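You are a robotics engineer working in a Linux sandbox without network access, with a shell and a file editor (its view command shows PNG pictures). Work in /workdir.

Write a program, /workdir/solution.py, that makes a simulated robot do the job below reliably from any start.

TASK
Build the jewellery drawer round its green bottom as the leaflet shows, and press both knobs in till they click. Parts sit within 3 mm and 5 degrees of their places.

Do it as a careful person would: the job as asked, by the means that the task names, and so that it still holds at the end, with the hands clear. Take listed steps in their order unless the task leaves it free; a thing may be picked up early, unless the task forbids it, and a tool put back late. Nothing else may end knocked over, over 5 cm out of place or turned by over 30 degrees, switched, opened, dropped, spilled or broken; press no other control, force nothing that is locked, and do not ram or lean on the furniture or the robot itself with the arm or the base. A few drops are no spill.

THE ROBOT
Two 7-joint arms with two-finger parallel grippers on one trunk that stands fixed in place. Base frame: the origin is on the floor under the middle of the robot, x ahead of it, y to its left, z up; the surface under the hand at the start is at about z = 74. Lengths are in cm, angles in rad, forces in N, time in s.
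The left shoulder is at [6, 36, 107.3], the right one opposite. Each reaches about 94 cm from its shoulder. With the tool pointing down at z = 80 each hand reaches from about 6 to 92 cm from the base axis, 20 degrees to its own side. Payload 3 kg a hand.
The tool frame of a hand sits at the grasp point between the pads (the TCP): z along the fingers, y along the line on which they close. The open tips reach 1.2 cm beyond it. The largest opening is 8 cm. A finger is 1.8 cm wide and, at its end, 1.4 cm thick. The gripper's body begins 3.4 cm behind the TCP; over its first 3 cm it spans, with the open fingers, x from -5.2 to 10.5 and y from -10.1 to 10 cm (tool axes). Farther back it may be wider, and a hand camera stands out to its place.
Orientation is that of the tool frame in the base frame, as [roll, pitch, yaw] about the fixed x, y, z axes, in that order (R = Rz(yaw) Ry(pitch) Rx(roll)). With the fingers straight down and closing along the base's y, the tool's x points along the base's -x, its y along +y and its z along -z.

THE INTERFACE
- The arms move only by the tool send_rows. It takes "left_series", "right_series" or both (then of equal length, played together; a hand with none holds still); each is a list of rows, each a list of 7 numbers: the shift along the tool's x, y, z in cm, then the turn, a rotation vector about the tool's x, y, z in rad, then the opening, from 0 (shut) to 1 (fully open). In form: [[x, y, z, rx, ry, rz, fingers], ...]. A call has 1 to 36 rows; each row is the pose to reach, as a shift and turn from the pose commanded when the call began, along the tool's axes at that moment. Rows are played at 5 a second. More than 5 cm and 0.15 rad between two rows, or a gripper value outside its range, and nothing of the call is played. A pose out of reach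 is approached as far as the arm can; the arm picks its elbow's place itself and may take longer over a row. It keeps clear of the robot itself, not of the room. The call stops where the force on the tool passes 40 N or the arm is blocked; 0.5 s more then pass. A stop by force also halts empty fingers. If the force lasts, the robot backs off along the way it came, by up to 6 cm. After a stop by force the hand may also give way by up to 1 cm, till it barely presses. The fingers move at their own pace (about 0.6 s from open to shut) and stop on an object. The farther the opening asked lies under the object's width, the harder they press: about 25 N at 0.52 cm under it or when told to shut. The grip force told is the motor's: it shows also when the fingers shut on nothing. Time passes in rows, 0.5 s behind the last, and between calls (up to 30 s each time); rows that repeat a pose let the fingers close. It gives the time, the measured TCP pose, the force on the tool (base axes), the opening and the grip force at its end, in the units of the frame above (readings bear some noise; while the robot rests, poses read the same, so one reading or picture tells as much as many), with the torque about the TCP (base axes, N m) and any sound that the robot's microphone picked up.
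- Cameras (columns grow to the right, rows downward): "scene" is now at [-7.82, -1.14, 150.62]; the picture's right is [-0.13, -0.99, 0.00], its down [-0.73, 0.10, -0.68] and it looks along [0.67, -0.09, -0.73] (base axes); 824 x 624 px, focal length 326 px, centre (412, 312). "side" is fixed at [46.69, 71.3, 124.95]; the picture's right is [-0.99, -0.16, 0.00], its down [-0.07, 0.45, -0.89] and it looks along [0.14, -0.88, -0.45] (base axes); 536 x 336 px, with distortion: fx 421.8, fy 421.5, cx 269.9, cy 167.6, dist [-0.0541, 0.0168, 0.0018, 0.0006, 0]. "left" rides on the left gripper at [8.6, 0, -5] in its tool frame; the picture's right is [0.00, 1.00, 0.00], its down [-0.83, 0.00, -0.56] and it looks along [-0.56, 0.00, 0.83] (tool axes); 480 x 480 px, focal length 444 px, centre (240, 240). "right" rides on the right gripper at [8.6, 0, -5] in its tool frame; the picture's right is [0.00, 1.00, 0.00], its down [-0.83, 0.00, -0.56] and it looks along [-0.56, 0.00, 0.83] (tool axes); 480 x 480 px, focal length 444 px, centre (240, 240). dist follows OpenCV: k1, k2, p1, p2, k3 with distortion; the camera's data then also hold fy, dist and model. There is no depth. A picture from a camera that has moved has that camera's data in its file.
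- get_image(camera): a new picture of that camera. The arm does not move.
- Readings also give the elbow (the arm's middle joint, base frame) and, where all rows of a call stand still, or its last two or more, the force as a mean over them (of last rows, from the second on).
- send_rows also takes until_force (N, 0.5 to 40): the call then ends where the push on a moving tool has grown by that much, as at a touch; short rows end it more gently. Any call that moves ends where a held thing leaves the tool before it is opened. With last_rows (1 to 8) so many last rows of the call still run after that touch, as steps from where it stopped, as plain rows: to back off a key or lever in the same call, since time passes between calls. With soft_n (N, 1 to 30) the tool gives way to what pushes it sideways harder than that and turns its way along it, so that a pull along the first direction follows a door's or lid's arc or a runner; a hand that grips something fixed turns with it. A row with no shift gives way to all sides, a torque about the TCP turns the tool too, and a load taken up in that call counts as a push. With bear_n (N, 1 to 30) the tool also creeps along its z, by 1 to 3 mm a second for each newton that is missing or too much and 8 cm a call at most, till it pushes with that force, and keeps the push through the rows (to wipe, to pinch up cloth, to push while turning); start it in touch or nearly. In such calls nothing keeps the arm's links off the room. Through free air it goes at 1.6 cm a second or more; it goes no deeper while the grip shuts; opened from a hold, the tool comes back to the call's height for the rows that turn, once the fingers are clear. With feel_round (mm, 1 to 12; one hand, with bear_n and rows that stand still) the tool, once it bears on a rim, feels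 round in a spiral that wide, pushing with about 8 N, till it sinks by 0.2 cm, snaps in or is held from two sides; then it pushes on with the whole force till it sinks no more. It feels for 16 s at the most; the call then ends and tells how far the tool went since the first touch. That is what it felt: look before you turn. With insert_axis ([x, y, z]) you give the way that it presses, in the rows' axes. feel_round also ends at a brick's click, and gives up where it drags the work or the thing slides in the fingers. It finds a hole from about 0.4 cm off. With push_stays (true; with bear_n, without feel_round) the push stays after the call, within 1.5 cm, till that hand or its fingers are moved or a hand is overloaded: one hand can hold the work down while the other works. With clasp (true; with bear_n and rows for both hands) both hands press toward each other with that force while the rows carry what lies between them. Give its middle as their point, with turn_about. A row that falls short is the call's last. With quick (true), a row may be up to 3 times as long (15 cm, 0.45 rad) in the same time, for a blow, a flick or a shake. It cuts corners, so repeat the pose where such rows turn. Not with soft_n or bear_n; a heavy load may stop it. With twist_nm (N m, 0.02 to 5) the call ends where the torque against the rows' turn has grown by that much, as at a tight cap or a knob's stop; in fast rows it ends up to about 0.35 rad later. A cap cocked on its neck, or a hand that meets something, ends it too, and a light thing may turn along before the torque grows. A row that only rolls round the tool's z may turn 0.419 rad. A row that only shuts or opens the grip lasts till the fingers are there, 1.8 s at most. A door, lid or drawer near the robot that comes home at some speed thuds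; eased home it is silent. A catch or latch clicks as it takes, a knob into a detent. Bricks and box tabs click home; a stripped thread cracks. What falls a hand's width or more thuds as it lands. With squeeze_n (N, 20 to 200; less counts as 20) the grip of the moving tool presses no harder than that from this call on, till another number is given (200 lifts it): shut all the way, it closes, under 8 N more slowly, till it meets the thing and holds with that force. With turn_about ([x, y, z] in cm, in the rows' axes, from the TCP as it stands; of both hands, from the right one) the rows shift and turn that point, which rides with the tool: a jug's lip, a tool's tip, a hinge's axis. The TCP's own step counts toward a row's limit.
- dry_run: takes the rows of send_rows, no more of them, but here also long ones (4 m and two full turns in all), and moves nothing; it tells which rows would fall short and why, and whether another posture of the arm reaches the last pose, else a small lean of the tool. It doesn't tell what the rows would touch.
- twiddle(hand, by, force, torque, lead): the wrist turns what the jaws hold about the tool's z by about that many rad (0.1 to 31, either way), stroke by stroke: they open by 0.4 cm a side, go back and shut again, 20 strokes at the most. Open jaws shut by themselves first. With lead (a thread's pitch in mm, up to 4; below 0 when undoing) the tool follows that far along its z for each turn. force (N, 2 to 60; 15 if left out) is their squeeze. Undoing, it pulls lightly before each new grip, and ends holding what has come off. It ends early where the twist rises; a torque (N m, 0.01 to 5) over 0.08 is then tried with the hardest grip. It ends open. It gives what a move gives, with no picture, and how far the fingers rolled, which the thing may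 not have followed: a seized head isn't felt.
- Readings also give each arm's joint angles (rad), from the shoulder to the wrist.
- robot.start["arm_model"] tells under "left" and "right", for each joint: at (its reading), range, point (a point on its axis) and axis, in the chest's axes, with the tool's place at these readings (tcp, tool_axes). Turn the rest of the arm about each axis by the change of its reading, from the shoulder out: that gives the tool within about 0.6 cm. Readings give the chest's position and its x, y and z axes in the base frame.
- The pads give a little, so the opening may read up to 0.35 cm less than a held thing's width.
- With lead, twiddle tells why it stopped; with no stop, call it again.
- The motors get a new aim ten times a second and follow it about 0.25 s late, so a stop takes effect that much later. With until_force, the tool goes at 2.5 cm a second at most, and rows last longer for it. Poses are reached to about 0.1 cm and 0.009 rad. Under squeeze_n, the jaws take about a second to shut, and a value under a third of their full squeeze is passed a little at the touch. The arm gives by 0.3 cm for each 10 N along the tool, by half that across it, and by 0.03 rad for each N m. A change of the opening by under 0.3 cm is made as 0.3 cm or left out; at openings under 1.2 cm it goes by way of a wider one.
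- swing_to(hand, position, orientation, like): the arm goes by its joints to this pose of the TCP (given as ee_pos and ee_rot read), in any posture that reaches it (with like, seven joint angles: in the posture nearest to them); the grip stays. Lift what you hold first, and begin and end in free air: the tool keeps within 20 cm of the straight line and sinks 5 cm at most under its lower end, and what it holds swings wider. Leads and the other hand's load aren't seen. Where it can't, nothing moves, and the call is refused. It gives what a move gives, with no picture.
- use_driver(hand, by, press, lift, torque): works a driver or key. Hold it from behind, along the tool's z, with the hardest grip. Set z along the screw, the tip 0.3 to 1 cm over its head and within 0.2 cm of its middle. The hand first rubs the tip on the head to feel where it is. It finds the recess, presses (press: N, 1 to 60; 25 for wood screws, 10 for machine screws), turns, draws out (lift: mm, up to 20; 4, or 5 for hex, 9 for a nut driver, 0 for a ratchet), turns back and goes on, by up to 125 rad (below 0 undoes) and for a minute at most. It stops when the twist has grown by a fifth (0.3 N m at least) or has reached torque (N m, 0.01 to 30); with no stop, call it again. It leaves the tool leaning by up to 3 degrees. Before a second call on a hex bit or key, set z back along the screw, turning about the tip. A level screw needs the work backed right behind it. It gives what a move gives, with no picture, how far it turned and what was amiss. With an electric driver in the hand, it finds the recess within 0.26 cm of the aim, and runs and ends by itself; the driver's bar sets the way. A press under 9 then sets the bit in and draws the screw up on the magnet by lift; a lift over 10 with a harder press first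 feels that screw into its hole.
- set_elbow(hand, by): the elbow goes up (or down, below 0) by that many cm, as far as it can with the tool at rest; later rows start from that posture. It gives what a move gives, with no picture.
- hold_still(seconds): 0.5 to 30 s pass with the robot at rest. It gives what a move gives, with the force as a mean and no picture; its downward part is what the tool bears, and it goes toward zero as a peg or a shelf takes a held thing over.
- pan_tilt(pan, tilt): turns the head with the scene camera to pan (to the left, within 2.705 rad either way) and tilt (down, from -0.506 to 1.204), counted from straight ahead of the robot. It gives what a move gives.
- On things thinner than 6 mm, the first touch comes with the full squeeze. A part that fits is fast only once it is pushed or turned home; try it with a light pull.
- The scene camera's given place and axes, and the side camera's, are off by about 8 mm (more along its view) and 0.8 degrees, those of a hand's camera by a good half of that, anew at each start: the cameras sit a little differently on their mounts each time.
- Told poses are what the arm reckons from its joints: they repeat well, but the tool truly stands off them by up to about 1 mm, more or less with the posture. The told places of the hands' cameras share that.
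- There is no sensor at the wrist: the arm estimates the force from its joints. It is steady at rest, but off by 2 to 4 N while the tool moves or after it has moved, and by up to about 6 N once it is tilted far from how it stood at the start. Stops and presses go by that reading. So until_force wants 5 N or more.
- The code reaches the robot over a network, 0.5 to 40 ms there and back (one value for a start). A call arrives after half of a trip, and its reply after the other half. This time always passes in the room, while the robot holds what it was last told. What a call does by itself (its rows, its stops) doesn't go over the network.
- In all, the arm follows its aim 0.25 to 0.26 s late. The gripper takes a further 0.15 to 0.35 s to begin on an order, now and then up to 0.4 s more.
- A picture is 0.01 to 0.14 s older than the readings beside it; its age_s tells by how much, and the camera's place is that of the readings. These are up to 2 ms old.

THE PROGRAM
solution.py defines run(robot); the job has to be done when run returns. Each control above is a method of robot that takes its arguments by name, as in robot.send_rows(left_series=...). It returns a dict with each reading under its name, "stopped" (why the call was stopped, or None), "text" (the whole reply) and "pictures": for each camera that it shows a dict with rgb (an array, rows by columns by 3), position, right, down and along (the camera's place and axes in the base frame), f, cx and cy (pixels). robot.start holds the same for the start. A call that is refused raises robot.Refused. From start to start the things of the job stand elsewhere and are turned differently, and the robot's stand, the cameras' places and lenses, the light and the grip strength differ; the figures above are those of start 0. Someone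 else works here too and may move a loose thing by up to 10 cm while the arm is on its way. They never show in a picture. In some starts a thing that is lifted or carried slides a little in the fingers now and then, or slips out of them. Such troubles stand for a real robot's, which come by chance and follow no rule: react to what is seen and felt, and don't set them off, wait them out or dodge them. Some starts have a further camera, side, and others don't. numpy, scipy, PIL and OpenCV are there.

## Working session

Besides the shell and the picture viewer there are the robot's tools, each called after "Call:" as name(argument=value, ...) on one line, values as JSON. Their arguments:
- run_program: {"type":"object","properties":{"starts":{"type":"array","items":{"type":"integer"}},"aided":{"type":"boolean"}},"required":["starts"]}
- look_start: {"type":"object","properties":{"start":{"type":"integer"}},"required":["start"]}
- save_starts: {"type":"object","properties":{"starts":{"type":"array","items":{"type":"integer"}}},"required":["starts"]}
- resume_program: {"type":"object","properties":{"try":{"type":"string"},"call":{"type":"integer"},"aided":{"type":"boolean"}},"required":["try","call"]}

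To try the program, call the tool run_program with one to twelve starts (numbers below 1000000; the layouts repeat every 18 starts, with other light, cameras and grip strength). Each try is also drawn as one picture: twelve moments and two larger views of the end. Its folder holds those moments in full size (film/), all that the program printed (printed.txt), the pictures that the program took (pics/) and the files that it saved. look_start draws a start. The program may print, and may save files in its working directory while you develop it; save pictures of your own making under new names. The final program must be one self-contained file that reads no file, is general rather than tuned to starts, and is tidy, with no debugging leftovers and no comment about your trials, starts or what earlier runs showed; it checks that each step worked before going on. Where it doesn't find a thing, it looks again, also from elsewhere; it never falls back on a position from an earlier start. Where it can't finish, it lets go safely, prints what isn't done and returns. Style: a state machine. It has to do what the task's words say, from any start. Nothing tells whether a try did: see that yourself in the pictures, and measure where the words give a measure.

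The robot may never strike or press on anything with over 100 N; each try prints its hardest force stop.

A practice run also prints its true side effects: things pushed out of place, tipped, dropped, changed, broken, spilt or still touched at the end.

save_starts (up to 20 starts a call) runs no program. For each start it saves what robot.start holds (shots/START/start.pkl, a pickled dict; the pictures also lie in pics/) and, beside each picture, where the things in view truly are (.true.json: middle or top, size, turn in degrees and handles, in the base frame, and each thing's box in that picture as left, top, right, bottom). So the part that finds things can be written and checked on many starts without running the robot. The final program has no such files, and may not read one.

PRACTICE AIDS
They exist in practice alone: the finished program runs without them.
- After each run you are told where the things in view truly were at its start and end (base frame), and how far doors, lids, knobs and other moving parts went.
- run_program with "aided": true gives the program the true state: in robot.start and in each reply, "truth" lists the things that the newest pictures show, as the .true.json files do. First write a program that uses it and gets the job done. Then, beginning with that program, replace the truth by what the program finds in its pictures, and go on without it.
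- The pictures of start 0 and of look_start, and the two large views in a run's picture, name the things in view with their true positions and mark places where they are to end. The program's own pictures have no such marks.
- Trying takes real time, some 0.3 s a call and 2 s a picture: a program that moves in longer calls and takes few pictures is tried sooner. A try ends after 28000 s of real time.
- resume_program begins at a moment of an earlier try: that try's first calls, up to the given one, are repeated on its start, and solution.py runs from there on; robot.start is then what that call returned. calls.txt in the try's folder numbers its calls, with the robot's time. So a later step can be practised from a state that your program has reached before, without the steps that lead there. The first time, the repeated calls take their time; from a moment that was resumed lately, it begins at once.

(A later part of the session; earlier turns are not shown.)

Call:
run_program(starts=[0,19,20,24,29,33], aided=true)

```text
start 0: the program ran to its end; ended at 627 s after 416 calls; force stops 0; side effects: dr cross1 is still touched; picture: runs/015_start0/film.png
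truly, at the start (base frame, cm): lined drawer bottom middle [72.3, -22.3, 74.2], turned -21.0 degrees; drawer face middle [56.3, -11.4, 76.5], turned -96.0 degrees; drawer end middle [51.2, -12.0, 76.8], turned -90.0 degrees; drawer side middle [73.3, 9.5, 76.8], turned -90.0 degrees; short divider middle [73.3, 18.0, 75.6], turned -90.0 degrees; drawer side middle [73.3, 5.0, 76.8], turned -90.0 degrees; short divider middle [73.3, 13.8, 75.6], turned -90.0 degrees; long divider middle [60.8, 12.5, 75.6], turned -90.0 degrees; ring roll middle [49.5, -43.6, 75.4], turned 165.0 degrees; ring roll middle [57.0, -47.5, 75.4], turned -169.0 degrees; ring roll middle [73.6, -40.5, 75.4], turned -83.0 degrees; watch pillow middle [93.5, -38.8, 75.8], turned 7.0 degrees; small cover middle [52.1, -29.5, 74.5], turned -135.0 degrees; drawer pull middle [46.8, -4.2, 76.1], turned -120.0 degrees; small cover middle [57.3, -41.0, 74.5], turned -90.0 degrees; drawer pull middle [49.6, 3.9, 76.1], turned 64.0 degrees
truly, at the end (base frame, cm): lined drawer bottom middle [63.6, -10.3, 74.2], turned -88.0 degrees; drawer face middle [56.9, -10.6, 76.5], turned -88.0 degrees; drawer end middle [70.1, -9.9, 76.5], turned -88.0 degrees; drawer side middle [64.0, -0.4, 76.5], turned -87.0 degrees; short divider middle [73.3, 18.0, 75.6], turned -90.0 degrees; drawer side middle [64.8, -20.1, 76.5], turned -88.0 degrees; short divider middle [64.0, -7.0, 81.3], turned -87.0 degrees; long divider middle [63.7, -10.2, 75.7], turned -88.0 degrees; ring roll middle [49.5, -43.6, 75.4], turned 165.0 degrees; ring roll middle [57.0, -47.5, 75.4], turned -169.0 degrees; ring roll middle [73.6, -40.5, 75.4], turned -83.0 degrees; watch pillow middle [93.5, -38.8, 75.8], turned 7.0 degrees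; small cover middle [52.1, -29.5, 74.5], turned -135.0 degrees; drawer pull middle [46.8, -4.2, 76.1], turned -120.0 degrees; small cover middle [57.3, -41.0, 74.5], turned -90.0 degrees; drawer pull middle [49.6, 3.9, 76.1], turned 64.0 degrees
[126 t231] pick: the face is not where it was
[132 t238] found the face again
[165 t284] height -0.03754902128196136
[172 t292] face: off [ 0.04 -0.07  0.08] turned 0.000 support 0.67 free 0.74 dz -0.03
[201 t333] height -0.0368010738793032
[208 t343] left side: off [ 0.02 -0.03  0.07] turned 0.006 support 0.74 free 0.77 dz -0.09
[233 t382] height 0.04012276653931224
[240 t391] right side: off [-0.03 -0.02  0.05] turned 0.003 support 0.75 free 0.75 dz 0.01
[265 t425] height 0.12338426136332714
[272 t433] end: off [-0.05 -0.02 -0.07] turned -0.002 support 0.78 free 0.85 dz 0.13
[297 t466] height -0.019637068600360408
[304 t476] long divider: off [0.05 0.02 0.02] turned -0.000 support 0.83 free 0.86 dz 0.12
[327 t510] height 4.477182869850779
[327 t510] the short divider stopped 4.48 cm over its seat
[337 t521] height 1.5095102494112353
[337 t521] the short divider stopped 1.51 cm over its seat
[346 t534] height 1.506250423580596
[346 t534] the short divider stopped 1.51 cm over its seat
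[355 t546] height 1.5329048176644733
[355 t546] the short divider stopped 1.53 cm over its seat
[367 t562] height 1.515717360153758
[367 t562] the short divider stopped 1.52 cm over its seat
[370 t565] the short divider has slid 0.33 cm in the fingers
[375 t573] height 1.8555581067804496
[375 t573] the short divider stopped 1.86 cm over its seat
[383 t584] height 1.843131219076028
[383 t584] the short divider stopped 1.84 cm over its seat
[394 t598] height 1.8067002401363368
[394 t598] the short divider stopped 1.81 cm over its seat
[406 t613] height 2.467693758960735
[406 t613] the short divider stopped 2.47 cm over its seat
[415 t624] height 1.8198013188920754
[415 t624] the short divider stopped 1.82 cm over its seat
[416 t627] place: the short divider does not go in
[416 t627] calls 416 cpu 38

start 19: the program ran to its end; ended at 509 s after 351 calls; force stops 0; side effects: dr end is still touched; picture: runs/015_start19/film.png
truly, at the start (base frame, cm): lined drawer bottom middle [66.5, 5.4, 74.2], turned -92.0 degrees; drawer face middle [56.8, 4.8, 76.5], turned -91.0 degrees; drawer end middle [46.2, 8.0, 76.8], turned -90.0 degrees; drawer side middle [68.3, 29.5, 76.8], turned -90.0 degrees; short divider middle [68.3, 38.0, 75.6], turned -90.0 degrees; drawer side middle [68.3, 25.0, 76.8], turned -90.0 degrees; short divider middle [68.3, 33.8, 75.6], turned -90.0 degrees; long divider middle [55.8, 32.5, 75.6], turned -90.0 degrees; ring roll middle [45.0, -23.2, 75.4], turned -21.0 degrees; ring roll middle [75.1, -28.3, 75.4], turned -154.0 degrees; ring roll middle [48.9, -28.4, 75.4], turned 4.0 degrees; watch pillow middle [71.4, -21.5, 75.8], turned -86.0 degrees; small cover middle [49.6, -15.4, 74.5], turned 0.0 degrees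; drawer pull middle [43.8, 39.8, 76.1], turned 144.0 degrees; small cover middle [69.7, -11.6, 74.5], turned -70.0 degrees; drawer pull middle [63.4, 19.2, 76.1], turned -154.0 degrees
truly, at the end (base frame, cm): lined drawer bottom middle [64.9, 0.7, 74.2], turned -92.0 degrees; drawer face middle [58.3, 0.9, 76.5], turned -92.0 degrees; drawer end middle [71.5, 0.5, 81.6], turned -92.0 degrees; drawer side middle [66.2, 10.5, 76.5], turned -92.0 degrees; short divider middle [68.3, 38.0, 75.6], turned -90.0 degrees; drawer side middle [65.3, -9.2, 76.5], turned -92.0 degrees; short divider middle [68.3, 33.8, 75.6], turned -90.0 degrees; long divider middle [55.8, 32.5, 75.6], turned -90.0 degrees; ring roll middle [45.0, -23.2, 75.4], turned -21.0 degrees; ring roll middle [75.1, -28.3, 75.4], turned -154.0 degrees; ring roll middle [48.9, -28.4, 75.4], turned 4.0 degrees; watch pillow middle [71.4, -21.5, 75.8], turned -86.0 degrees; small cover middle [49.6, -15.4, 74.5], turned 0.0 degrees; drawer pull middle [43.8, 39.8, 76.1], turned 144.0 degrees; small cover middle [48.0, 24.0, 74.5], turned -25.0 degrees; drawer pull middle [63.4, 19.2, 76.1], turned -154.0 degrees
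[55 t102] slide_bottom: the bottom is not where it was
[61 t110] found the bottom again
[86 t145] height -0.10405646586589512
[126 t198] height -0.055785464177901645
[133 t208] face: off [ 0.03 -0.04  0.06] turned 0.009 support 0.73 free 0.74 dz -0.06
[148 t229] the left side has slid 0.40 cm in the fingers
[160 t245] height 0.14446006802721456
[167 t255] left side: off [-0.01 -0.06  0.1 ] turned 0.003 support 0.68 free 0.71 dz 0.08
[193 t290] height 0.0117602949512019
[200 t300] right side: off [-0.07 -0.03  0.16] turned 0.002 support 0.65 free 0.65 dz -0.07
[226 t335] height 0.25843636703498873
[226 t335] the end stopped 0.26 cm over its seat
[241 t355] height 0.2790162592433205
[241 t355] the end stopped 0.28 cm over its seat
[256 t376] height 0.30307155000292596
[256 t376] the end stopped 0.30 cm over its seat
[271 t397] height 0.3253844540399484
[271 t397] the end stopped 0.33 cm over its seat
[282 t414] height 0.35687665572436345
[282 t414] the end stopped 0.36 cm over its seat
[297 t434] height 0.2801064185396882
[297 t434] the end stopped 0.28 cm over its seat
[312 t455] height 0.3538676729372412
[312 t455] the end stopped 0.35 cm over its seat
[323 t469] height 3.433009432531506
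[323 t469] the end stopped 3.43 cm over its seat
[326 t472] the end has slid 0.33 cm in the fingers
[335 t486] height 0.6202680918528927
[335 t486] the end stopped 0.62 cm over its seat
[350 t506] height 0.5516069476609147
[350 t506] the end stopped 0.55 cm over its seat
[351 t509] place: the end does not go in
[351 t509] calls 351 cpu 35

start 20: the program ran to its end; ended at 101 s after 60 calls; force stops 0; side effects: none; picture: runs/015_start20/film.png
truly, at the start (base frame, cm): lined drawer bottom middle [76.5, -1.7, 74.2], turned -92.0 degrees; drawer face middle [60.9, 0.3, 76.5], turned -87.0 degrees; drawer end middle [56.2, -2.0, 76.8], turned -90.0 degrees; drawer side middle [78.3, 19.5, 76.8], turned -90.0 degrees; short divider middle [78.3, 28.0, 75.6], turned -90.0 degrees; drawer side middle [78.3, 15.0, 76.8], turned -90.0 degrees; short divider middle [78.3, 23.8, 75.6], turned -90.0 degrees; long divider middle [65.8, 22.5, 75.6], turned -90.0 degrees; ring roll middle [83.7, -16.5, 75.4], turned 81.0 degrees; ring roll middle [55.5, -22.8, 75.4], turned -129.0 degrees; ring roll middle [65.9, -15.4, 75.4], turned 70.0 degrees; watch pillow middle [86.4, -35.9, 75.8], turned -13.0 degrees; small cover middle [65.6, -25.5, 74.5], turned -165.0 degrees; drawer pull middle [56.3, 13.4, 76.1], turned -166.0 degrees; small cover middle [77.3, -39.5, 74.5], turned 12.0 degrees; drawer pull middle [53.0, -14.2, 76.1], turned 3.0 degrees
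truly, at the end (base frame, cm): lined drawer bottom middle [76.5, -1.7, 74.2], turned -92.0 degrees; drawer face middle [60.9, 0.3, 76.5], turned -87.0 degrees; drawer end middle [56.2, -2.0, 76.8], turned -90.0 degrees; drawer side middle [78.3, 19.5, 76.8], turned -90.0 degrees; short divider middle [78.3, 28.0, 75.6], turned -90.0 degrees; drawer side middle [78.3, 15.0, 76.8], turned -90.0 degrees; short divider middle [78.3, 23.8, 75.6], turned -90.0 degrees; long divider middle [65.8, 22.5, 75.6], turned -90.0 degrees; ring roll middle [83.7, -16.5, 75.4], turned 81.0 degrees; ring roll middle [55.5, -22.8, 75.4], turned -129.0 degrees; ring roll middle [65.9, -15.4, 75.4], turned 70.0 degrees; watch pillow middle [86.4, -35.9, 75.8], turned -13.0 degrees; small cover middle [65.6, -25.5, 74.5], turned -165.0 degrees; drawer pull middle [56.3, 13.4, 76.1], turned -166.0 degrees; small cover middle [77.3, -39.5, 74.5], turned 12.0 degrees; drawer pull middle [53.0, -14.2, 76.1], turned 3.0 degrees
[46 t90] slide_bottom: the fingertips cannot get at the place
[48 t92] slide_bottom: the fingertips cannot get at the place
[50 t93] slide_bottom: the fingertips cannot get at the place
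[52 t95] slide_bottom: the fingertips cannot get at the place
[54 t96] slide_bottom: the fingertips cannot get at the place
[56 t98] slide_bottom: the fingertips cannot get at the place
[58 t100] slide_bottom: the fingertips cannot get at the place
[60 t101] slide_bottom: the fingertips cannot get at the place
[60 t101] calls 60 cpu 31

start 24: the program ran to its end; ended at 1138 s after 754 calls; force stops 0; side effects: none; picture: runs/015_start24/film.png
truly, at the start (base frame, cm): lined drawer bottom middle [66.9, -8.2, 74.2], turned -80.0 degrees; drawer face middle [56.0, -2.1, 76.5], turned -93.0 degrees; drawer end middle [51.2, -7.0, 76.8], turned -90.0 degrees; drawer side middle [73.3, 14.5, 76.8], turned -90.0 degrees; short divider middle [73.3, 23.0, 75.6], turned -90.0 degrees; drawer side middle [73.3, 10.0, 76.8], turned -90.0 degrees; short divider middle [73.3, 18.8, 75.6], turned -90.0 degrees; long divider middle [60.8, 17.5, 75.6], turned -90.0 degrees; ring roll middle [68.7, -27.0, 75.4], turned -147.0 degrees; ring roll middle [59.5, -32.9, 75.4], turned -18.0 degrees; ring roll middle [58.5, -25.7, 75.4], turned -90.0 degrees; watch pillow middle [89.3, -40.5, 75.8], turned 77.0 degrees; small cover middle [69.6, -43.2, 74.5], turned -58.0 degrees; drawer pull middle [47.2, 9.7, 76.1], turned 104.0 degrees; small cover middle [52.0, -42.4, 74.5], turned -63.0 degrees; drawer pull middle [79.9, 3.8, 76.1], turned 123.0 degrees
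truly, at the end (base frame, cm): lined drawer bottom middle [64.2, -5.3, 74.2], turned -88.0 degrees; drawer face middle [57.5, -5.5, 76.5], turned -88.0 degrees; drawer end middle [70.7, -5.0, 76.5], turned -88.0 degrees; drawer side middle [64.6, 4.6, 76.5], turned -88.0 degrees; short divider middle [64.4, -8.4, 75.7], turned -88.0 degrees; drawer side middle [65.3, -15.0, 76.5], turned -88.0 degrees; short divider middle [64.1, -2.0, 75.7], turned -88.0 degrees; long divider middle [64.3, -5.2, 75.7], turned -88.0 degrees; ring roll middle [60.9, 1.1, 75.9], turned -88.0 degrees; ring roll middle [59.1, 1.0, 75.9], turned -88.0 degrees; ring roll middle [62.7, 1.1, 75.9], turned -88.0 degrees; watch pillow middle [61.3, -11.8, 76.3], turned 92.0 degrees; small cover middle [67.3, -5.1, 76.9], turned -88.0 degrees; drawer pull middle [56.3, -11.4, 76.9], turned -88.0 degrees; small cover middle [61.2, -5.3, 76.9], turned -88.0 degrees; drawer pull middle [55.9, 0.2, 76.9], turned -88.0 degrees
 free 0.77 dz 0.06
[264 t408] height 0.03856240961869162
[271 t418] long divider: off [-0.1   0.07  0.01] turned 0.003 support 0.87 free 0.88 dz 0.07
[297 t459] height 0.07679257397911954
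[304 t469] left divider: off [-0.04 -0.11 -0.03] turned 0.003 support 0.88 free 0.94 dz 0.17
[318 t492] the short divider has slid 0.22 cm in the fingers
[325 t504] height 0.17450448459065626
[332 t514] right divider: off [-0.03 -0.02  0.01] turned -0.001 support 0.91 free 0.93 dz -0.07
[345 t536] the roll has slid 0.26 cm in the fingers
[355 t548] height 2.5917654595705386
[355 t548] the roll stopped 2.59 cm over its seat
[367 t562] height 1.2868494722185346
[374 t572] back roll: off [ 0.04  0.04 -0.05] turned 0.002 support 0.56 free 0.81 dz 0.31
[397 t603] height 1.5238471307542198
[404 t612] middle roll: off [-0.06 -0.19 -0.03] turned 0.005 support 0.67 free 0.77 dz 0.20
[416 t629] the roll has slid 0.25 cm in the fingers
[423 t639] height 2.472242315907465
[430 t649] front roll: off [0.01 0.11 0.03] turned -0.005 support 0.75 free 0.81 dz -0.05
[450 t679] height 0.8317667012066465
[457 t690] pillow: off [-0.08 -0.04  0.04] turned -0.003 support 0.68 free 0.72 dz -0.15
[471 t710] the cover has slid 0.31 cm in the fingers
[477 t718] height 0.27636684619326957
[484 t728] front cover: off [-0.08 -0.02  0.02] turned 0.004 support 0.87 free 0.93 dz -0.12
[503 t754] height -0.06941588156523437
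[524 t786] height 0.3943453158512966
[531 t797] back cover: off [-0.1   0.08 -0.01] turned 0.001 support 0.75 free 0.79 dz -0.13
[549 t822] height 0.32659937344618584
[565 t847] the knob has slid 0.13 cm in the fingers
[570 t853] height 0.09308787992435441
[571 t857] snap 1 -0.3169121200756422
[578 t866] front knob: off [-0.11 -0.06  0.01] turned 0.000 support 0.83 free 0.84 dz -0.01
[598 t896] height 0.02919873465467049
[624 t931] height 0.2608535176925244
[647 t968] height 0.1508340475709673
[648 t971] snap 1 -0.20916595242903213
[655 t981] back knob: off [-0.1   0.02 -0.02] turned 0.000 support 0.85 free 0.87 dz -0.05
[680 t1017] height -0.056818134333937564
[703 t1056] height 1.200851785775896
[711 t1072] press left pull 0.00972830189026297 [-1.4  0.2  1.6] False
[717 t1078] left pull: off [ 0.05 -0.13  0.03] turned 0.034 support 0.72 free 0.77 dz -0.04
[739 t1112] height 1.2735070795237249
[747 t1127] press right pull 0.13825833403339516 [-3.2  0.   2.7] False
[753 t1134] right pull: off [ 0.02 -0.05 -0.01] turned -0.028 support 0.67 free 0.78 dz 0.05
[754 t1138] calls 754 cpu 51

start 29: the program ran to its end; ended at 177 s after 131 calls; force stops 0; side effects: dr knob0 is still touched; picture: runs/015_start29/film.png
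truly, at the start (base frame, cm): lined drawer bottom middle [67.9, -2.1, 74.2], turned -95.0 degrees; drawer face middle [53.8, -2.0, 76.5], turned 100.0 degrees; drawer end middle [46.2, -2.0, 76.8], turned -90.0 degrees; drawer side middle [68.3, 19.5, 76.8], turned -90.0 degrees; short divider middle [68.3, 28.0, 75.6], turned -90.0 degrees; drawer side middle [68.3, 15.0, 76.8], turned -90.0 degrees; short divider middle [68.3, 23.8, 75.6], turned -90.0 degrees; long divider middle [55.8, 22.5, 75.6], turned -90.0 degrees; ring roll middle [64.7, -16.9, 75.4], turned -24.0 degrees; ring roll middle [78.4, -27.9, 75.4], turned -12.0 degrees; ring roll middle [45.4, -31.7, 75.4], turned -142.0 degrees; watch pillow middle [76.2, -35.4, 75.8], turned 152.0 degrees; small cover middle [48.0, -19.5, 74.5], turned -152.0 degrees; drawer pull middle [45.8, 21.4, 76.1], turned -170.0 degrees; small cover middle [53.7, -29.1, 74.5], turned -112.0 degrees; drawer pull middle [50.1, 30.5, 76.1], turned 46.0 degrees
truly, at the end (base frame, cm): lined drawer bottom middle [67.9, -2.1, 74.2], turned -95.0 degrees; drawer face middle [53.8, -2.0, 76.5], turned 100.0 degrees; drawer end middle [46.2, -2.0, 76.8], turned -90.0 degrees; drawer side middle [68.3, 19.5, 76.8], turned -90.0 degrees; short divider middle [68.3, 28.0, 75.6], turned -90.0 degrees; drawer side middle [68.3, 15.0, 76.8], turned -90.0 degrees; short divider middle [68.3, 23.8, 75.6], turned -90.0 degrees; long divider middle [55.8, 22.5, 75.6], turned -90.0 degrees; ring roll middle [64.7, -16.9, 75.4], turned -24.0 degrees; ring roll middle [78.4, -27.9, 75.4], turned -12.0 degrees; ring roll middle [45.4, -31.7, 75.4], turned -142.0 degrees; watch pillow middle [76.2, -35.4, 75.8], turned 152.0 degrees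; small cover middle [48.0, -19.5, 74.5], turned -152.0 degrees; drawer pull middle [45.8, 21.4, 76.1], turned -170.0 degrees; small cover middle [53.7, -29.1, 74.5], turned -112.0 degrees; drawer pull middle [50.1, 30.5, 76.1], turned 46.0 degrees
[62 t109] height 0.21426811502003318
[62 t109] the knob stopped 0.21 cm over its seat
[72 t118] height 0.21426811502003318
[72 t118] the knob stopped 0.21 cm over its seat
[82 t128] height 0.20426811502004227
[82 t128] the knob stopped 0.20 cm over its seat
[88 t134] height 0.20426811502004227
[88 t134] the knob stopped 0.20 cm over its seat
[95 t141] height 0.19426811502003716
[95 t141] the knob stopped 0.19 cm over its seat
[101 t147] height 0.19426811502003716
[101 t147] the knob stopped 0.19 cm over its seat
[109 t155] height 0.19426811502003716
[109 t155] the knob stopped 0.19 cm over its seat
[115 t161] height 0.19426811502003716
[115 t161] the knob stopped 0.19 cm over its seat
[122 t168] height 0.19426811502003716
[122 t168] the knob stopped 0.19 cm over its seat
[130 t176] height 0.18426811502004625
[130 t176] the knob stopped 0.18 cm over its seat
[131 t178] place: the knob does not go in
[131 t178] calls 131 cpu 27

start 33: the program ran to its end; ended at 812 s after 550 calls; force stops 0; side effects: dr knob0 is still touched; picture: runs/015_start33/film.png
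truly, at the start (base frame, cm): lined drawer bottom middle [65.8, -10.1, 74.2], turned -91.0 degrees; drawer face middle [53.9, -13.3, 76.5], turned -79.0 degrees; drawer end middle [46.2, -12.0, 76.8], turned -90.0 degrees; drawer side middle [68.3, 9.5, 76.8], turned -90.0 degrees; short divider middle [68.3, 18.0, 75.6], turned -90.0 degrees; drawer side middle [68.3, 5.0, 76.8], turned -90.0 degrees; short divider middle [68.3, 13.8, 75.6], turned -90.0 degrees; long divider middle [55.8, 12.5, 75.6], turned -90.0 degrees; ring roll middle [40.9, -16.8, 75.4], turned 94.0 degrees; ring roll middle [67.5, -27.6, 75.4], turned 133.0 degrees; ring roll middle [90.3, -44.8, 75.4], turned 151.0 degrees; watch pillow middle [80.6, -41.2, 75.8], turned 32.0 degrees; small cover middle [44.7, -30.6, 74.5], turned -19.0 degrees; drawer pull middle [50.6, 1.0, 76.1], turned 156.0 degrees; small cover middle [48.5, -41.1, 74.5], turned -63.0 degrees; drawer pull middle [45.7, -24.0, 76.1], turned 109.0 degrees
truly, at the end (base frame, cm): lined drawer bottom middle [65.7, -10.2, 74.2], turned -92.0 degrees; drawer face middle [58.9, -10.0, 76.5], turned -92.0 degrees; drawer end middle [72.1, -10.4, 76.5], turned -92.0 degrees; drawer side middle [66.7, -0.4, 76.5], turned -91.0 degrees; short divider middle [65.7, -13.3, 75.7], turned -92.0 degrees; drawer side middle [66.1, -20.1, 76.5], turned -92.0 degrees; short divider middle [65.9, -6.9, 75.7], turned -92.0 degrees; long divider middle [65.8, -10.1, 75.7], turned -91.0 degrees; ring roll middle [62.8, -3.7, 75.9], turned 89.0 degrees; ring roll middle [64.6, -3.7, 75.9], turned 89.0 degrees; ring roll middle [60.9, -3.6, 75.9], turned 89.0 degrees; watch pillow middle [62.5, -16.5, 76.3], turned 89.0 degrees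; small cover middle [62.5, -10.0, 76.9], turned -92.0 degrees; drawer pull middle [50.6, 1.0, 76.1], turned 156.0 degrees; small cover middle [68.8, -10.3, 76.9], turned -91.0 degrees; drawer pull middle [45.7, -24.0, 76.1], turned 109.0 degrees
[65 t114] height 0.11082856825704823
[96 t153] height -0.06399140969438122
[103 t164] face: off [-0.04 -0.07  0.03] turned -0.005 support 0.75 free 0.80 dz -0.02
[125 t195] height 0.06029599545550468
[132 t207] left side: off [0.04 0.03 0.05] turned -0.003 support 0.79 free 0.80 dz -0.06
[161 t249] height 0.04107878954465605
[168 t259] right side: off [-0.02  0.05  0.06] turned 0.006 support 0.77 free 0.79 dz -0.09
[194 t294] height 0.07960248150332916
[201 t304] end: off [-0.02  0.01 -0.06] turned 0.003 support 0.82 free 0.87 dz 0.01
[225 t336] height -0.017938220134482208
[232 t346] long divider: off [0.02 0.05 0.01] turned 0.001 support 0.92 free 0.93 dz -0.02
[257 t385] height 0.9097288357220634
[257 t385] the short divider stopped 0.91 cm over its seat
[260 t389] the short divider has slid 0.30 cm in the fingers
[268 t402] height 0.022890303972602055
[275 t412] left divider: off [0.02 0.09 0.01] turned 0.004 support 0.91 free 0.96 dz 0.16
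[296 t442] height 0.07493240590122241
[303 t451] right divider: off [-0.    0.06  0.01] turned 0.006 support 0.93 free 0.95 dz 0.10
[325 t488] height 1.332715632056889
[332 t497] back roll: off [ 0.05 -0.11 -0.07] turned 0.007 support 0.76 free 0.82 dz 0.20
[354 t526] height 1.5786974210266465
[361 t535] middle roll: off [ 0.07 -0.12 -0.05] turned 0.007 support 0.73 free 0.83 dz 0.05
[370 t552] pick: the fingers closed to 0.1 cm, not on the roll
[375 t563] found the roll again
[396 t592] height 0.010513754707233147
[417 t625] height 2.4941921195945866
[424 t635] front roll: off [ 0.08 -0.06  0.02] turned 0.008 support 0.74 free 0.81 dz 0.14
[444 t660] height -0.03180061930964939
[472 t699] height 0.8259151967711347
[479 t708] pillow: off [-0.06  0.07 -0.  ] turned 0.014 support 0.66 free 0.67 dz -0.10
[501 t739] height 0.3242694592239559
[508 t749] front cover: off [-0.09 -0.07  0.01] turned -0.003 support 0.88 free 0.90 dz -0.07
[528 t777] height 0.38838220695073744
[535 t787] back cover: off [-0.03  0.05 -0.09] turned 0.009 support 0.88 free 0.89 dz 0.02
[549 t812] the knob has slid 0.16 cm in the fingers
[550 t812] place: the right arm was stopped: out of reach
[550 t812] calls 550 cpu 46
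```

```bash
cd /workdir && ls && ls dev && wc -l dev/*.py
```

```text
dev
pics
runs
shots
solution.py
start0
tmp
ba.py
base0.py
build.py
cal3.pkl
dbg.py
ex1.py
ex2.py
ex3.py
ex4.py
ex5.py
ex6.py
hook.py
layouts.py
meas.py
mont.py
off.py
p0_math.py
p1_shapes.py
p2_vision.py
p3_arm.py
p4_plan.py
p5_job.py
score.py
    45 dev/ba.py
    50 dev/base0.py
    13 dev/build.py
    20 dev/dbg.py
    12 dev/ex1.py
    32 dev/ex2.py
    32 dev/ex3.py
    25 dev/ex4.py
    40 dev/ex5.py
    39 dev/ex6.py
    69 dev/hook.py
    15 dev/layouts.py
    27 dev/meas.py
    16 dev/mont.py
    61 dev/off.py
    87 dev/p0_math.py
   285 dev/p1_shapes.py
   370 dev/p2_vision.py
   132 dev/p3_arm.py
   312 dev/p4_plan.py
   489 dev/p5_job.py
    27 dev/score.py
  2198 total
```

```bash
cd /workdir && cat dev/p0_math.py dev/p1_shapes.py
```

```text
"""Builds the jewellery drawer round its green bottom, in the order of the leaflet.

Every part has a solid model. The hand cameras are calibrated on a first survey, the models are
found in the survey by colour and then fitted to the edges in close pictures: on the table, in
the fingers and in the drawer. A state machine fetches, fits and checks one part after another.

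Lengths are in cm, angles in rad, forces in N; poses are 4 x 4 matrices.
"""
import collections
import functools
import itertools
import re
from dataclasses import dataclass, field, replace

import cv2
import numpy as np
from scipy import ndimage
from scipy.optimize import least_squares
from scipy.spatial import ConvexHull, cKDTree
from scipy.spatial.transform import Rotation

TABLE = 74.0
X, Y, Z = np.eye(3)


class Trouble(Exception):
    """A step did not work out; the text says what was seen or felt."""


# ------------------------------------------------------------------------------------------ poses

def pose_of(position=(0, 0, 0), turn=(0, 0, 0)):
    pose = np.eye(4)
    pose[:3, :3] = Rotation.from_rotvec(turn).as_matrix()
    pose[:3, 3] = position
    return pose


def shift(x=0.0, y=0.0, z=0.0):
    return pose_of((x, y, z))


def spin(axis, angle):
    return pose_of(turn=np.multiply(axis, angle))


def inverse(pose):
    return np.linalg.inv(pose)


def carry(pose, points):
    return np.asarray(points) @ pose[:3, :3].T + pose[:3, 3]


def turn_of(pose):
    return Rotation.from_matrix(pose[:3, :3]).as_rotvec()


def yaw_of(pose):
    return np.arctan2(pose[1, 0], pose[0, 0])


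def wrap(angle):
    return (angle + np.pi) % (2 * np.pi) - np.pi


def norm(vectors):
    return np.linalg.norm(vectors, axis=-1)


def unit(vectors):
    return vectors / np.maximum(norm(vectors), 1e-9)[..., None]


def apart(first, second):
    """Distance and angle between two poses."""
    step = inverse(first) @ second
    return norm(step[:3, 3]), norm(turn_of(step))


def nudged(pose, step, centre):
    """The pose after a shift (step[:3]) and a turn (step[3:]) about a centre."""
    return pose_of(centre + step[:3], step[3:]) @ pose_of(-centre) @ pose


DOWN = spin(Y, np.pi)

# ----------------------------------------------------------------------------------------- shapes

class Hull:
    """A convex solid."""

    def __init__(self, corners):
        self.corners = np.array(corners, float)
        planes = ConvexHull(self.corners).equations
        planes = planes[np.unique(planes.round(4) + 0.0, axis=0, return_index=True)[1]]
        self.normals, self.limits = planes[:, :3], -planes[:, 3]

    def distance(self, points):
        """How far points lie outside (roughly so off the edges); below zero they are inside."""
        return (points @ self.normals.T - self.limits).max(-1)

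    def span(self, points, ways, grow=0.0):
        """Where the lines points + t * ways enter and leave the solid."""
        rate = ways @ self.normals.T
        rate = np.where(np.abs(rate) < 1e-9, 1e-9, rate)
        meet = (self.limits + grow - points @ self.normals.T) / rate
        return np.where(rate < 0, meet, -np.inf).max(-1), np.where(rate > 0, meet, np.inf).min(-1)

    def moved(self, pose):
        return Hull(carry(pose, self.corners))


def box(x, y, z):
    """A block; each extent is a (low, high) pair or a half width."""
    return Hull(list(itertools.product(*[e if np.ndim(e) else (-e, e) for e in (x, y, z)])))


def loft(*sections):
    """The solid through level outlines, each given as (points, height)."""
    return Hull([(x, y, height) for outline, height in sections for x, y in outline])


def ring(radius, half_x=0.0, half_y=0.0):
    """A circle, or a rectangle with round corners."""
    angles = (np.arange(16) + 0.5) * np.pi / 8
    return [(radius * np.cos(a) + half_x * np.sign(np.cos(a)),
             radius * np.sin(a) + half_y * np.sign(np.sin(a))) for a in angles]


def turned(*profile):
    """A round solid through (diameter, height) pairs."""
    return loft(*[(ring(0.505 * diameter), height) for diameter, height in profile])


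def dovetail(neck, wide, depth, low=0.8, high=5.0):
    """A tapered dovetail with its neck at y = 0, widening toward +y."""
    def outline(less):
        return [(s * (w - less) / 2, y) for s in (-1, 1)
                for w, y in ((neck - (wide - neck) * 0.04 / depth, -0.04), (wide, depth))]
    return loft((outline(0.22), low), (outline(0.0), high))


def facing(hull, x, y, angle):
    return hull.moved(shift(x, y) @ spin(Z, angle))


class Shape:
    """Convex solids less convex cuts; painted names the solids that have the colour, if not all."""

    def __init__(self, solids, cuts=(), colour="wood", bevel=0.0, painted=None):
        self.solids, self.cuts, self.colour, self.bevel = list(solids), list(cuts), colour, bevel
        self.painted = painted or self.solids
        self.corners = np.vstack([solid.corners for solid in self.solids])
        self.low, self.high = self.corners.min(0), self.corners.max(0)
        self.middle, self.size = (self.low + self.high) / 2, self.high - self.low
        self.bounds = box(*zip(self.low, self.high))

    def distance(self, points):
        return np.min([solid.distance(points) for solid in self.solids], axis=0)

    def contains(self, points):
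        inside = self.distance(points) < 0
        for cut in self.cuts:
            inside &= cut.distance(points) > 0
        return inside

    def hides(self, points, eye):
        """Which of the points cannot be seen from the eye through this shape."""
        ways = unit(eye - points)
        enter, leave = self.bounds.span(points, ways)
        near = np.flatnonzero((leave > enter) & (leave > 0) & (enter < norm(eye - points)))
        hidden = np.zeros(len(points), bool)
        if len(near):
            hollows = [cut.span(points[near], ways[near], 0.01) for cut in self.cuts]
            for solid in self.solids:
                enter, leave = solid.span(points[near], ways[near], -0.005)
                enter = np.maximum(enter, 0.0)
                struck = leave - enter > 0.03
                for start, end in hollows:
                    struck &= (start > enter) | (end < leave)
                hidden[near] |= struck
        return hidden

    def skin(self):
        """Points spread over the bounding block."""
        return wire([self.bounds], 0.7)

    def filling(self):
        """Points spread through the inside."""
        points = np.random.default_rng(0).uniform(self.low, self.high, (400, 3))
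        return points[self.contains(points)]

    def edges(self):
        """Rows of [point, tangent, normals of its two faces, their widths lost to a bevel]."""
        faces = [(normal, limit, hull) for hull in self.solids + self.cuts
                 for normal, limit in zip(hull.normals, hull.limits)]
        quarters = np.array([(-1, -1), (-1, 1), (1, -1), (1, 1)])
        spacing = np.clip(self.size.max() / 30, 0.12, 0.35)
        rows = []
        for (first, limit1, hull1), (second, limit2, hull2) in itertools.combinations(faces, 2):
            if abs(first @ second) > 0.998:
                continue
            tangent = unit(np.cross(first, second))
            dual = np.linalg.inv([first, second, tangent])
            origin = dual @ [limit1, limit2, 0]
            starts, ends = zip(*[hull.span(origin, tangent, 1e-4) for hull in (hull1, hull2)])
            length = min(ends) - max(starts)
            if length < 0.1:
                continue
            count = int(max(np.ceil(length / spacing), min(4, length / 0.09)))
            points = origin + np.outer(max(starts) + length * (np.arange(count) + 0.5) / count, tangent)
            filled = self.contains(points[:, None] + 0.008 * unit(quarters @ dual.T[:2]))
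            for point, fill in zip(points, filled):
                if fill.sum() in (1, 3):
                    ridge = fill.sum() == 1
                    signs = -quarters[fill.argmax()] if ridge else quarters[fill.argmin()]
                    normals = [signs[0] * first, signs[1] * second]
                    bevel = self.bevel * (hull1 is hull2 is self.solids[0])
                    rows.append([point, tangent, *normals, *np.multiply(normals, bevel)])
        return np.array(rows)


def make_face():
    cuts = [box(9.7, (0.4, 1), (-1, 0.55))]
    for side in (-1, 1):
        cuts += [facing(dovetail(0.66, 0.98, 0.72, high=5.02), 9.8 * side, 0.8, np.pi),
                 facing(dovetail(0.64, 0.88, 0.52, high=5.02), 5.8 * side, -0.8, 0)]
        cuts += [facing(cut, 3.2 * side, 0.8, np.pi) for cut in GROOVE]
    return Shape([box(11.3, 0.8, (0, 5))], cuts, "brown", 0.08)


def make_side(inward):
    turn = inward * np.pi / 2
    cuts = [box((0.1 * inward, inward), (-7.0, 5.62), (-1, 0.55)),
            facing(dovetail(0.64, 0.88, 0.52, high=5.02), 0.5 * inward, 5.7, turn)]
    cuts += [facing(cut, 0.5 * inward, -0.7, turn) for cut in GROOVE]
    tail = facing(dovetail(0.6, 0.96, 0.75), 0, -6.55, np.pi)
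    return Shape([box(0.5, (-6.55, 7.3), (0, 5)), tail], cuts, "wood", 0.06)


def make_end():
    cuts = [box(9.3, (-1, -0.1), (-1, 0.55))]
    cuts += [facing(cut, u, -0.5, 0) for u in (-3.2, 3.2) for cut in GROOVE]
    tails = [facing(dovetail(0.6, 0.86, 0.55), 9.25 * side, 0, -side * np.pi / 2) for side in (-1, 1)]
    return Shape([box(9.25, 0.5, (0, 5))] + tails, cuts, "wood", 0.06)


def make_roll():
    arch = [(0.9 * np.cos(a), 1.8 + 0.9 * np.sin(a)) for a in np.linspace(0, np.pi, 9)]
    section = arch + [(-0.9, 0), (0.9, 0)]
    return Shape([Hull([(x, y, z) for x in (-2.85, 2.85) for y, z in section])], colour="red")


def make_pillow():
    rounded = [(ring(0.7 * np.cos(a), 0.6, 1.75), 2.95 + 0.7 * np.sin(a)) for a in (0, 0.45, 0.9, 1.35)]
    cushion = loft((ring(0.7, 0.6, 1.75), 0.3), *rounded)
    return Shape([cushion, box(2.85, 2.75, (0, 0.4))], colour="red", painted=[cushion])


def make_bottom():
    felt = box(9.25, 5.85, (0.4, 0.52))
    return Shape([felt, box(9.65, 6.25, (0, 0.5))], colour="green", painted=[felt])


def make_leaflet():
    def prism(*section):
        return Hull([(x, y, z) for x in (-21.2, 21.2) for y, z in section])
    return Shape([prism((0, 0), (15.2, 26.4), (26, 0))], colour="white",
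                 painted=[prism((0, 0), (4, 7), (4, 0))])


def make_pull():
    outline = [(side * x, y) for side in (-1, 1) for x, y in ((0.6, -1), (0.8, -0.6), (0.3, 0.5))]
    tail = facing(dovetail(0.6, 0.84, 0.5, low=0, high=4.2), 0, 0.5, 0)
    return Shape([loft((outline, 0), (outline, 4.2)), tail])


def make_fingers(gap):
    """The fingers in the tool frame, two solids each."""
    def section(side, half, thick, depth):
        return [(x, side * (gap / 2 + y)) for x in (-half, half) for y in (0, thick)], depth
    return [loft(*[section(side, *size) for size in sizes]) for side in (-1, 1)
            for sizes in ([(0.65, 1.4, 1.15), (0.9, 1.4, 0.85), (0.9, 1.4, -0.6)],
                          [(0.9, 1.4, -0.55), (1.05, 2.5, -2.2), (1.05, 2.6, -3.4)])]


def wire(solids, spacing):
    """Points along all lines between the corners of each solid."""
    lines = [np.linspace(a, b, 2 + int(norm(b - a) / spacing))
             for solid in solids for a, b in itertools.combinations(solid.corners, 2)]
    points = np.vstack(lines)
    return points[np.unique(np.rint(points * 2 / spacing), axis=0, return_index=True)[1]]


@functools.lru_cache(maxsize=None)
def hand_points(gap):
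    """Points all over the hand in the tool frame, and the room that each of them needs."""
    body = [Hull([(s * x, y, -h) for s in (-1, 1) for x, h in ((1.85, 3.4), (2.3, 4.5), (2.3, 10.5))
                  for y in (-10.2, 10.2)]),
            Hull([(x, y, -h) for x, h in ((9.4, 4.9), (10.6, 6.5), (7, 4.9), (2, 6), (2, 9), (9, 8.5))
                  for y in (-1.4, 1.4)]),
            box((-5.2, -2), 1.6, (-8, -4.5))]
    wrist = [box(4.5, 4.5, (-14, -10)), box(6, 6, (-28, -14))]
    groups = [wire(make_fingers(gap), 0.35), wire(body, 0.9), wire(wrist, 2.5)]
    return np.vstack(groups), np.repeat([0.08, 0.35, 1.0], [len(group) for group in groups])


GROOVE = [box(0.34, (-0.1, 0.33), (0.3, 5.1))]
SHAPES = {
    "bottom": make_bottom(),
    "face": make_face(),
    "left side": make_side(1),
    "right side": make_side(-1),
    "end": make_end(),
    "long divider": Shape([box(9.6, 0.3, (0, 2.5))],
                          [box((u - 0.34, u + 0.34), 1, (1.25, 3)) for u in (-3.2, 3.2)], "orange", 0.05),
    "short divider": Shape([box(0.3, 6.2, (0, 2.5))], [box(1, 0.34, (-1, 1.25))], "orange", 0.05),
    "roll": make_roll(),
    "pillow": make_pillow(),
    "cover": Shape([box(3.3, 2.75, (0.6, 1.0)), box(2.825, 2.725, (0, 0.7))], [turned((0.65, -1), (0.65, 2))]),
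    "knob": Shape([turned((1.05, 0.76), (1.3, 0.98), (1.3, 1.87)), turned((1.05, 0.6), (1.05, 0.78)),
                   turned((0.35, 0), (0.55, 0.1), (0.55, 0.62))], colour="black"),
    "pull": make_pull(),
    "stand": Shape([box(4, 1.5, (0, 1.15))],
                   [box((x - 0.37, x + 0.37), 0.37, (0.3, 2)) for x in (-2.5, 2.5)], "tan"),
    "leaflet": make_leaflet(),
}


@dataclass(eq=False)
class Thing:
    kind: str
    pose: np.ndarray
    shape: Shape = None

    def __post_init__(self):
        self.shape = self.shape or SHAPES[self.kind]

    @property
    def middle(self):
        return carry(self.pose, self.shape.middle)

    def distance(self, points):
        return self.shape.distance(carry(inverse(self.pose), points))

    def overlap(self, other):
        """The share of this thing that lies inside another."""
        return np.mean(other.distance(carry(self.pose, self.shape.filling)) < 0)


def room(points, scene, margins=0.0):
    """The least distance from points to the things of a scene, less each point's margin."""
    least = 4.0
    margins = np.broadcast_to(margins, len(points))
    for thing in scene:
        local = carry(inverse(thing.pose), points)
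        near = (abs(local - thing.shape.middle) - thing.shape.size / 2).max(1) - margins < least
        if near.any():
            least = min(least, (thing.shape.distance(local[near]) - margins[near]).min())
    return least


def hand_room(tool, gap, scene):
    """How much room the hand has to spare at a pose; below zero it would touch something."""
    points, margins = hand_points(round(min(gap, 8), 1))
    points = carry(tool, points)
    return min(room(points, scene, margins), (points[:, 2] - margins).min() + 0.1 - TABLE)
```

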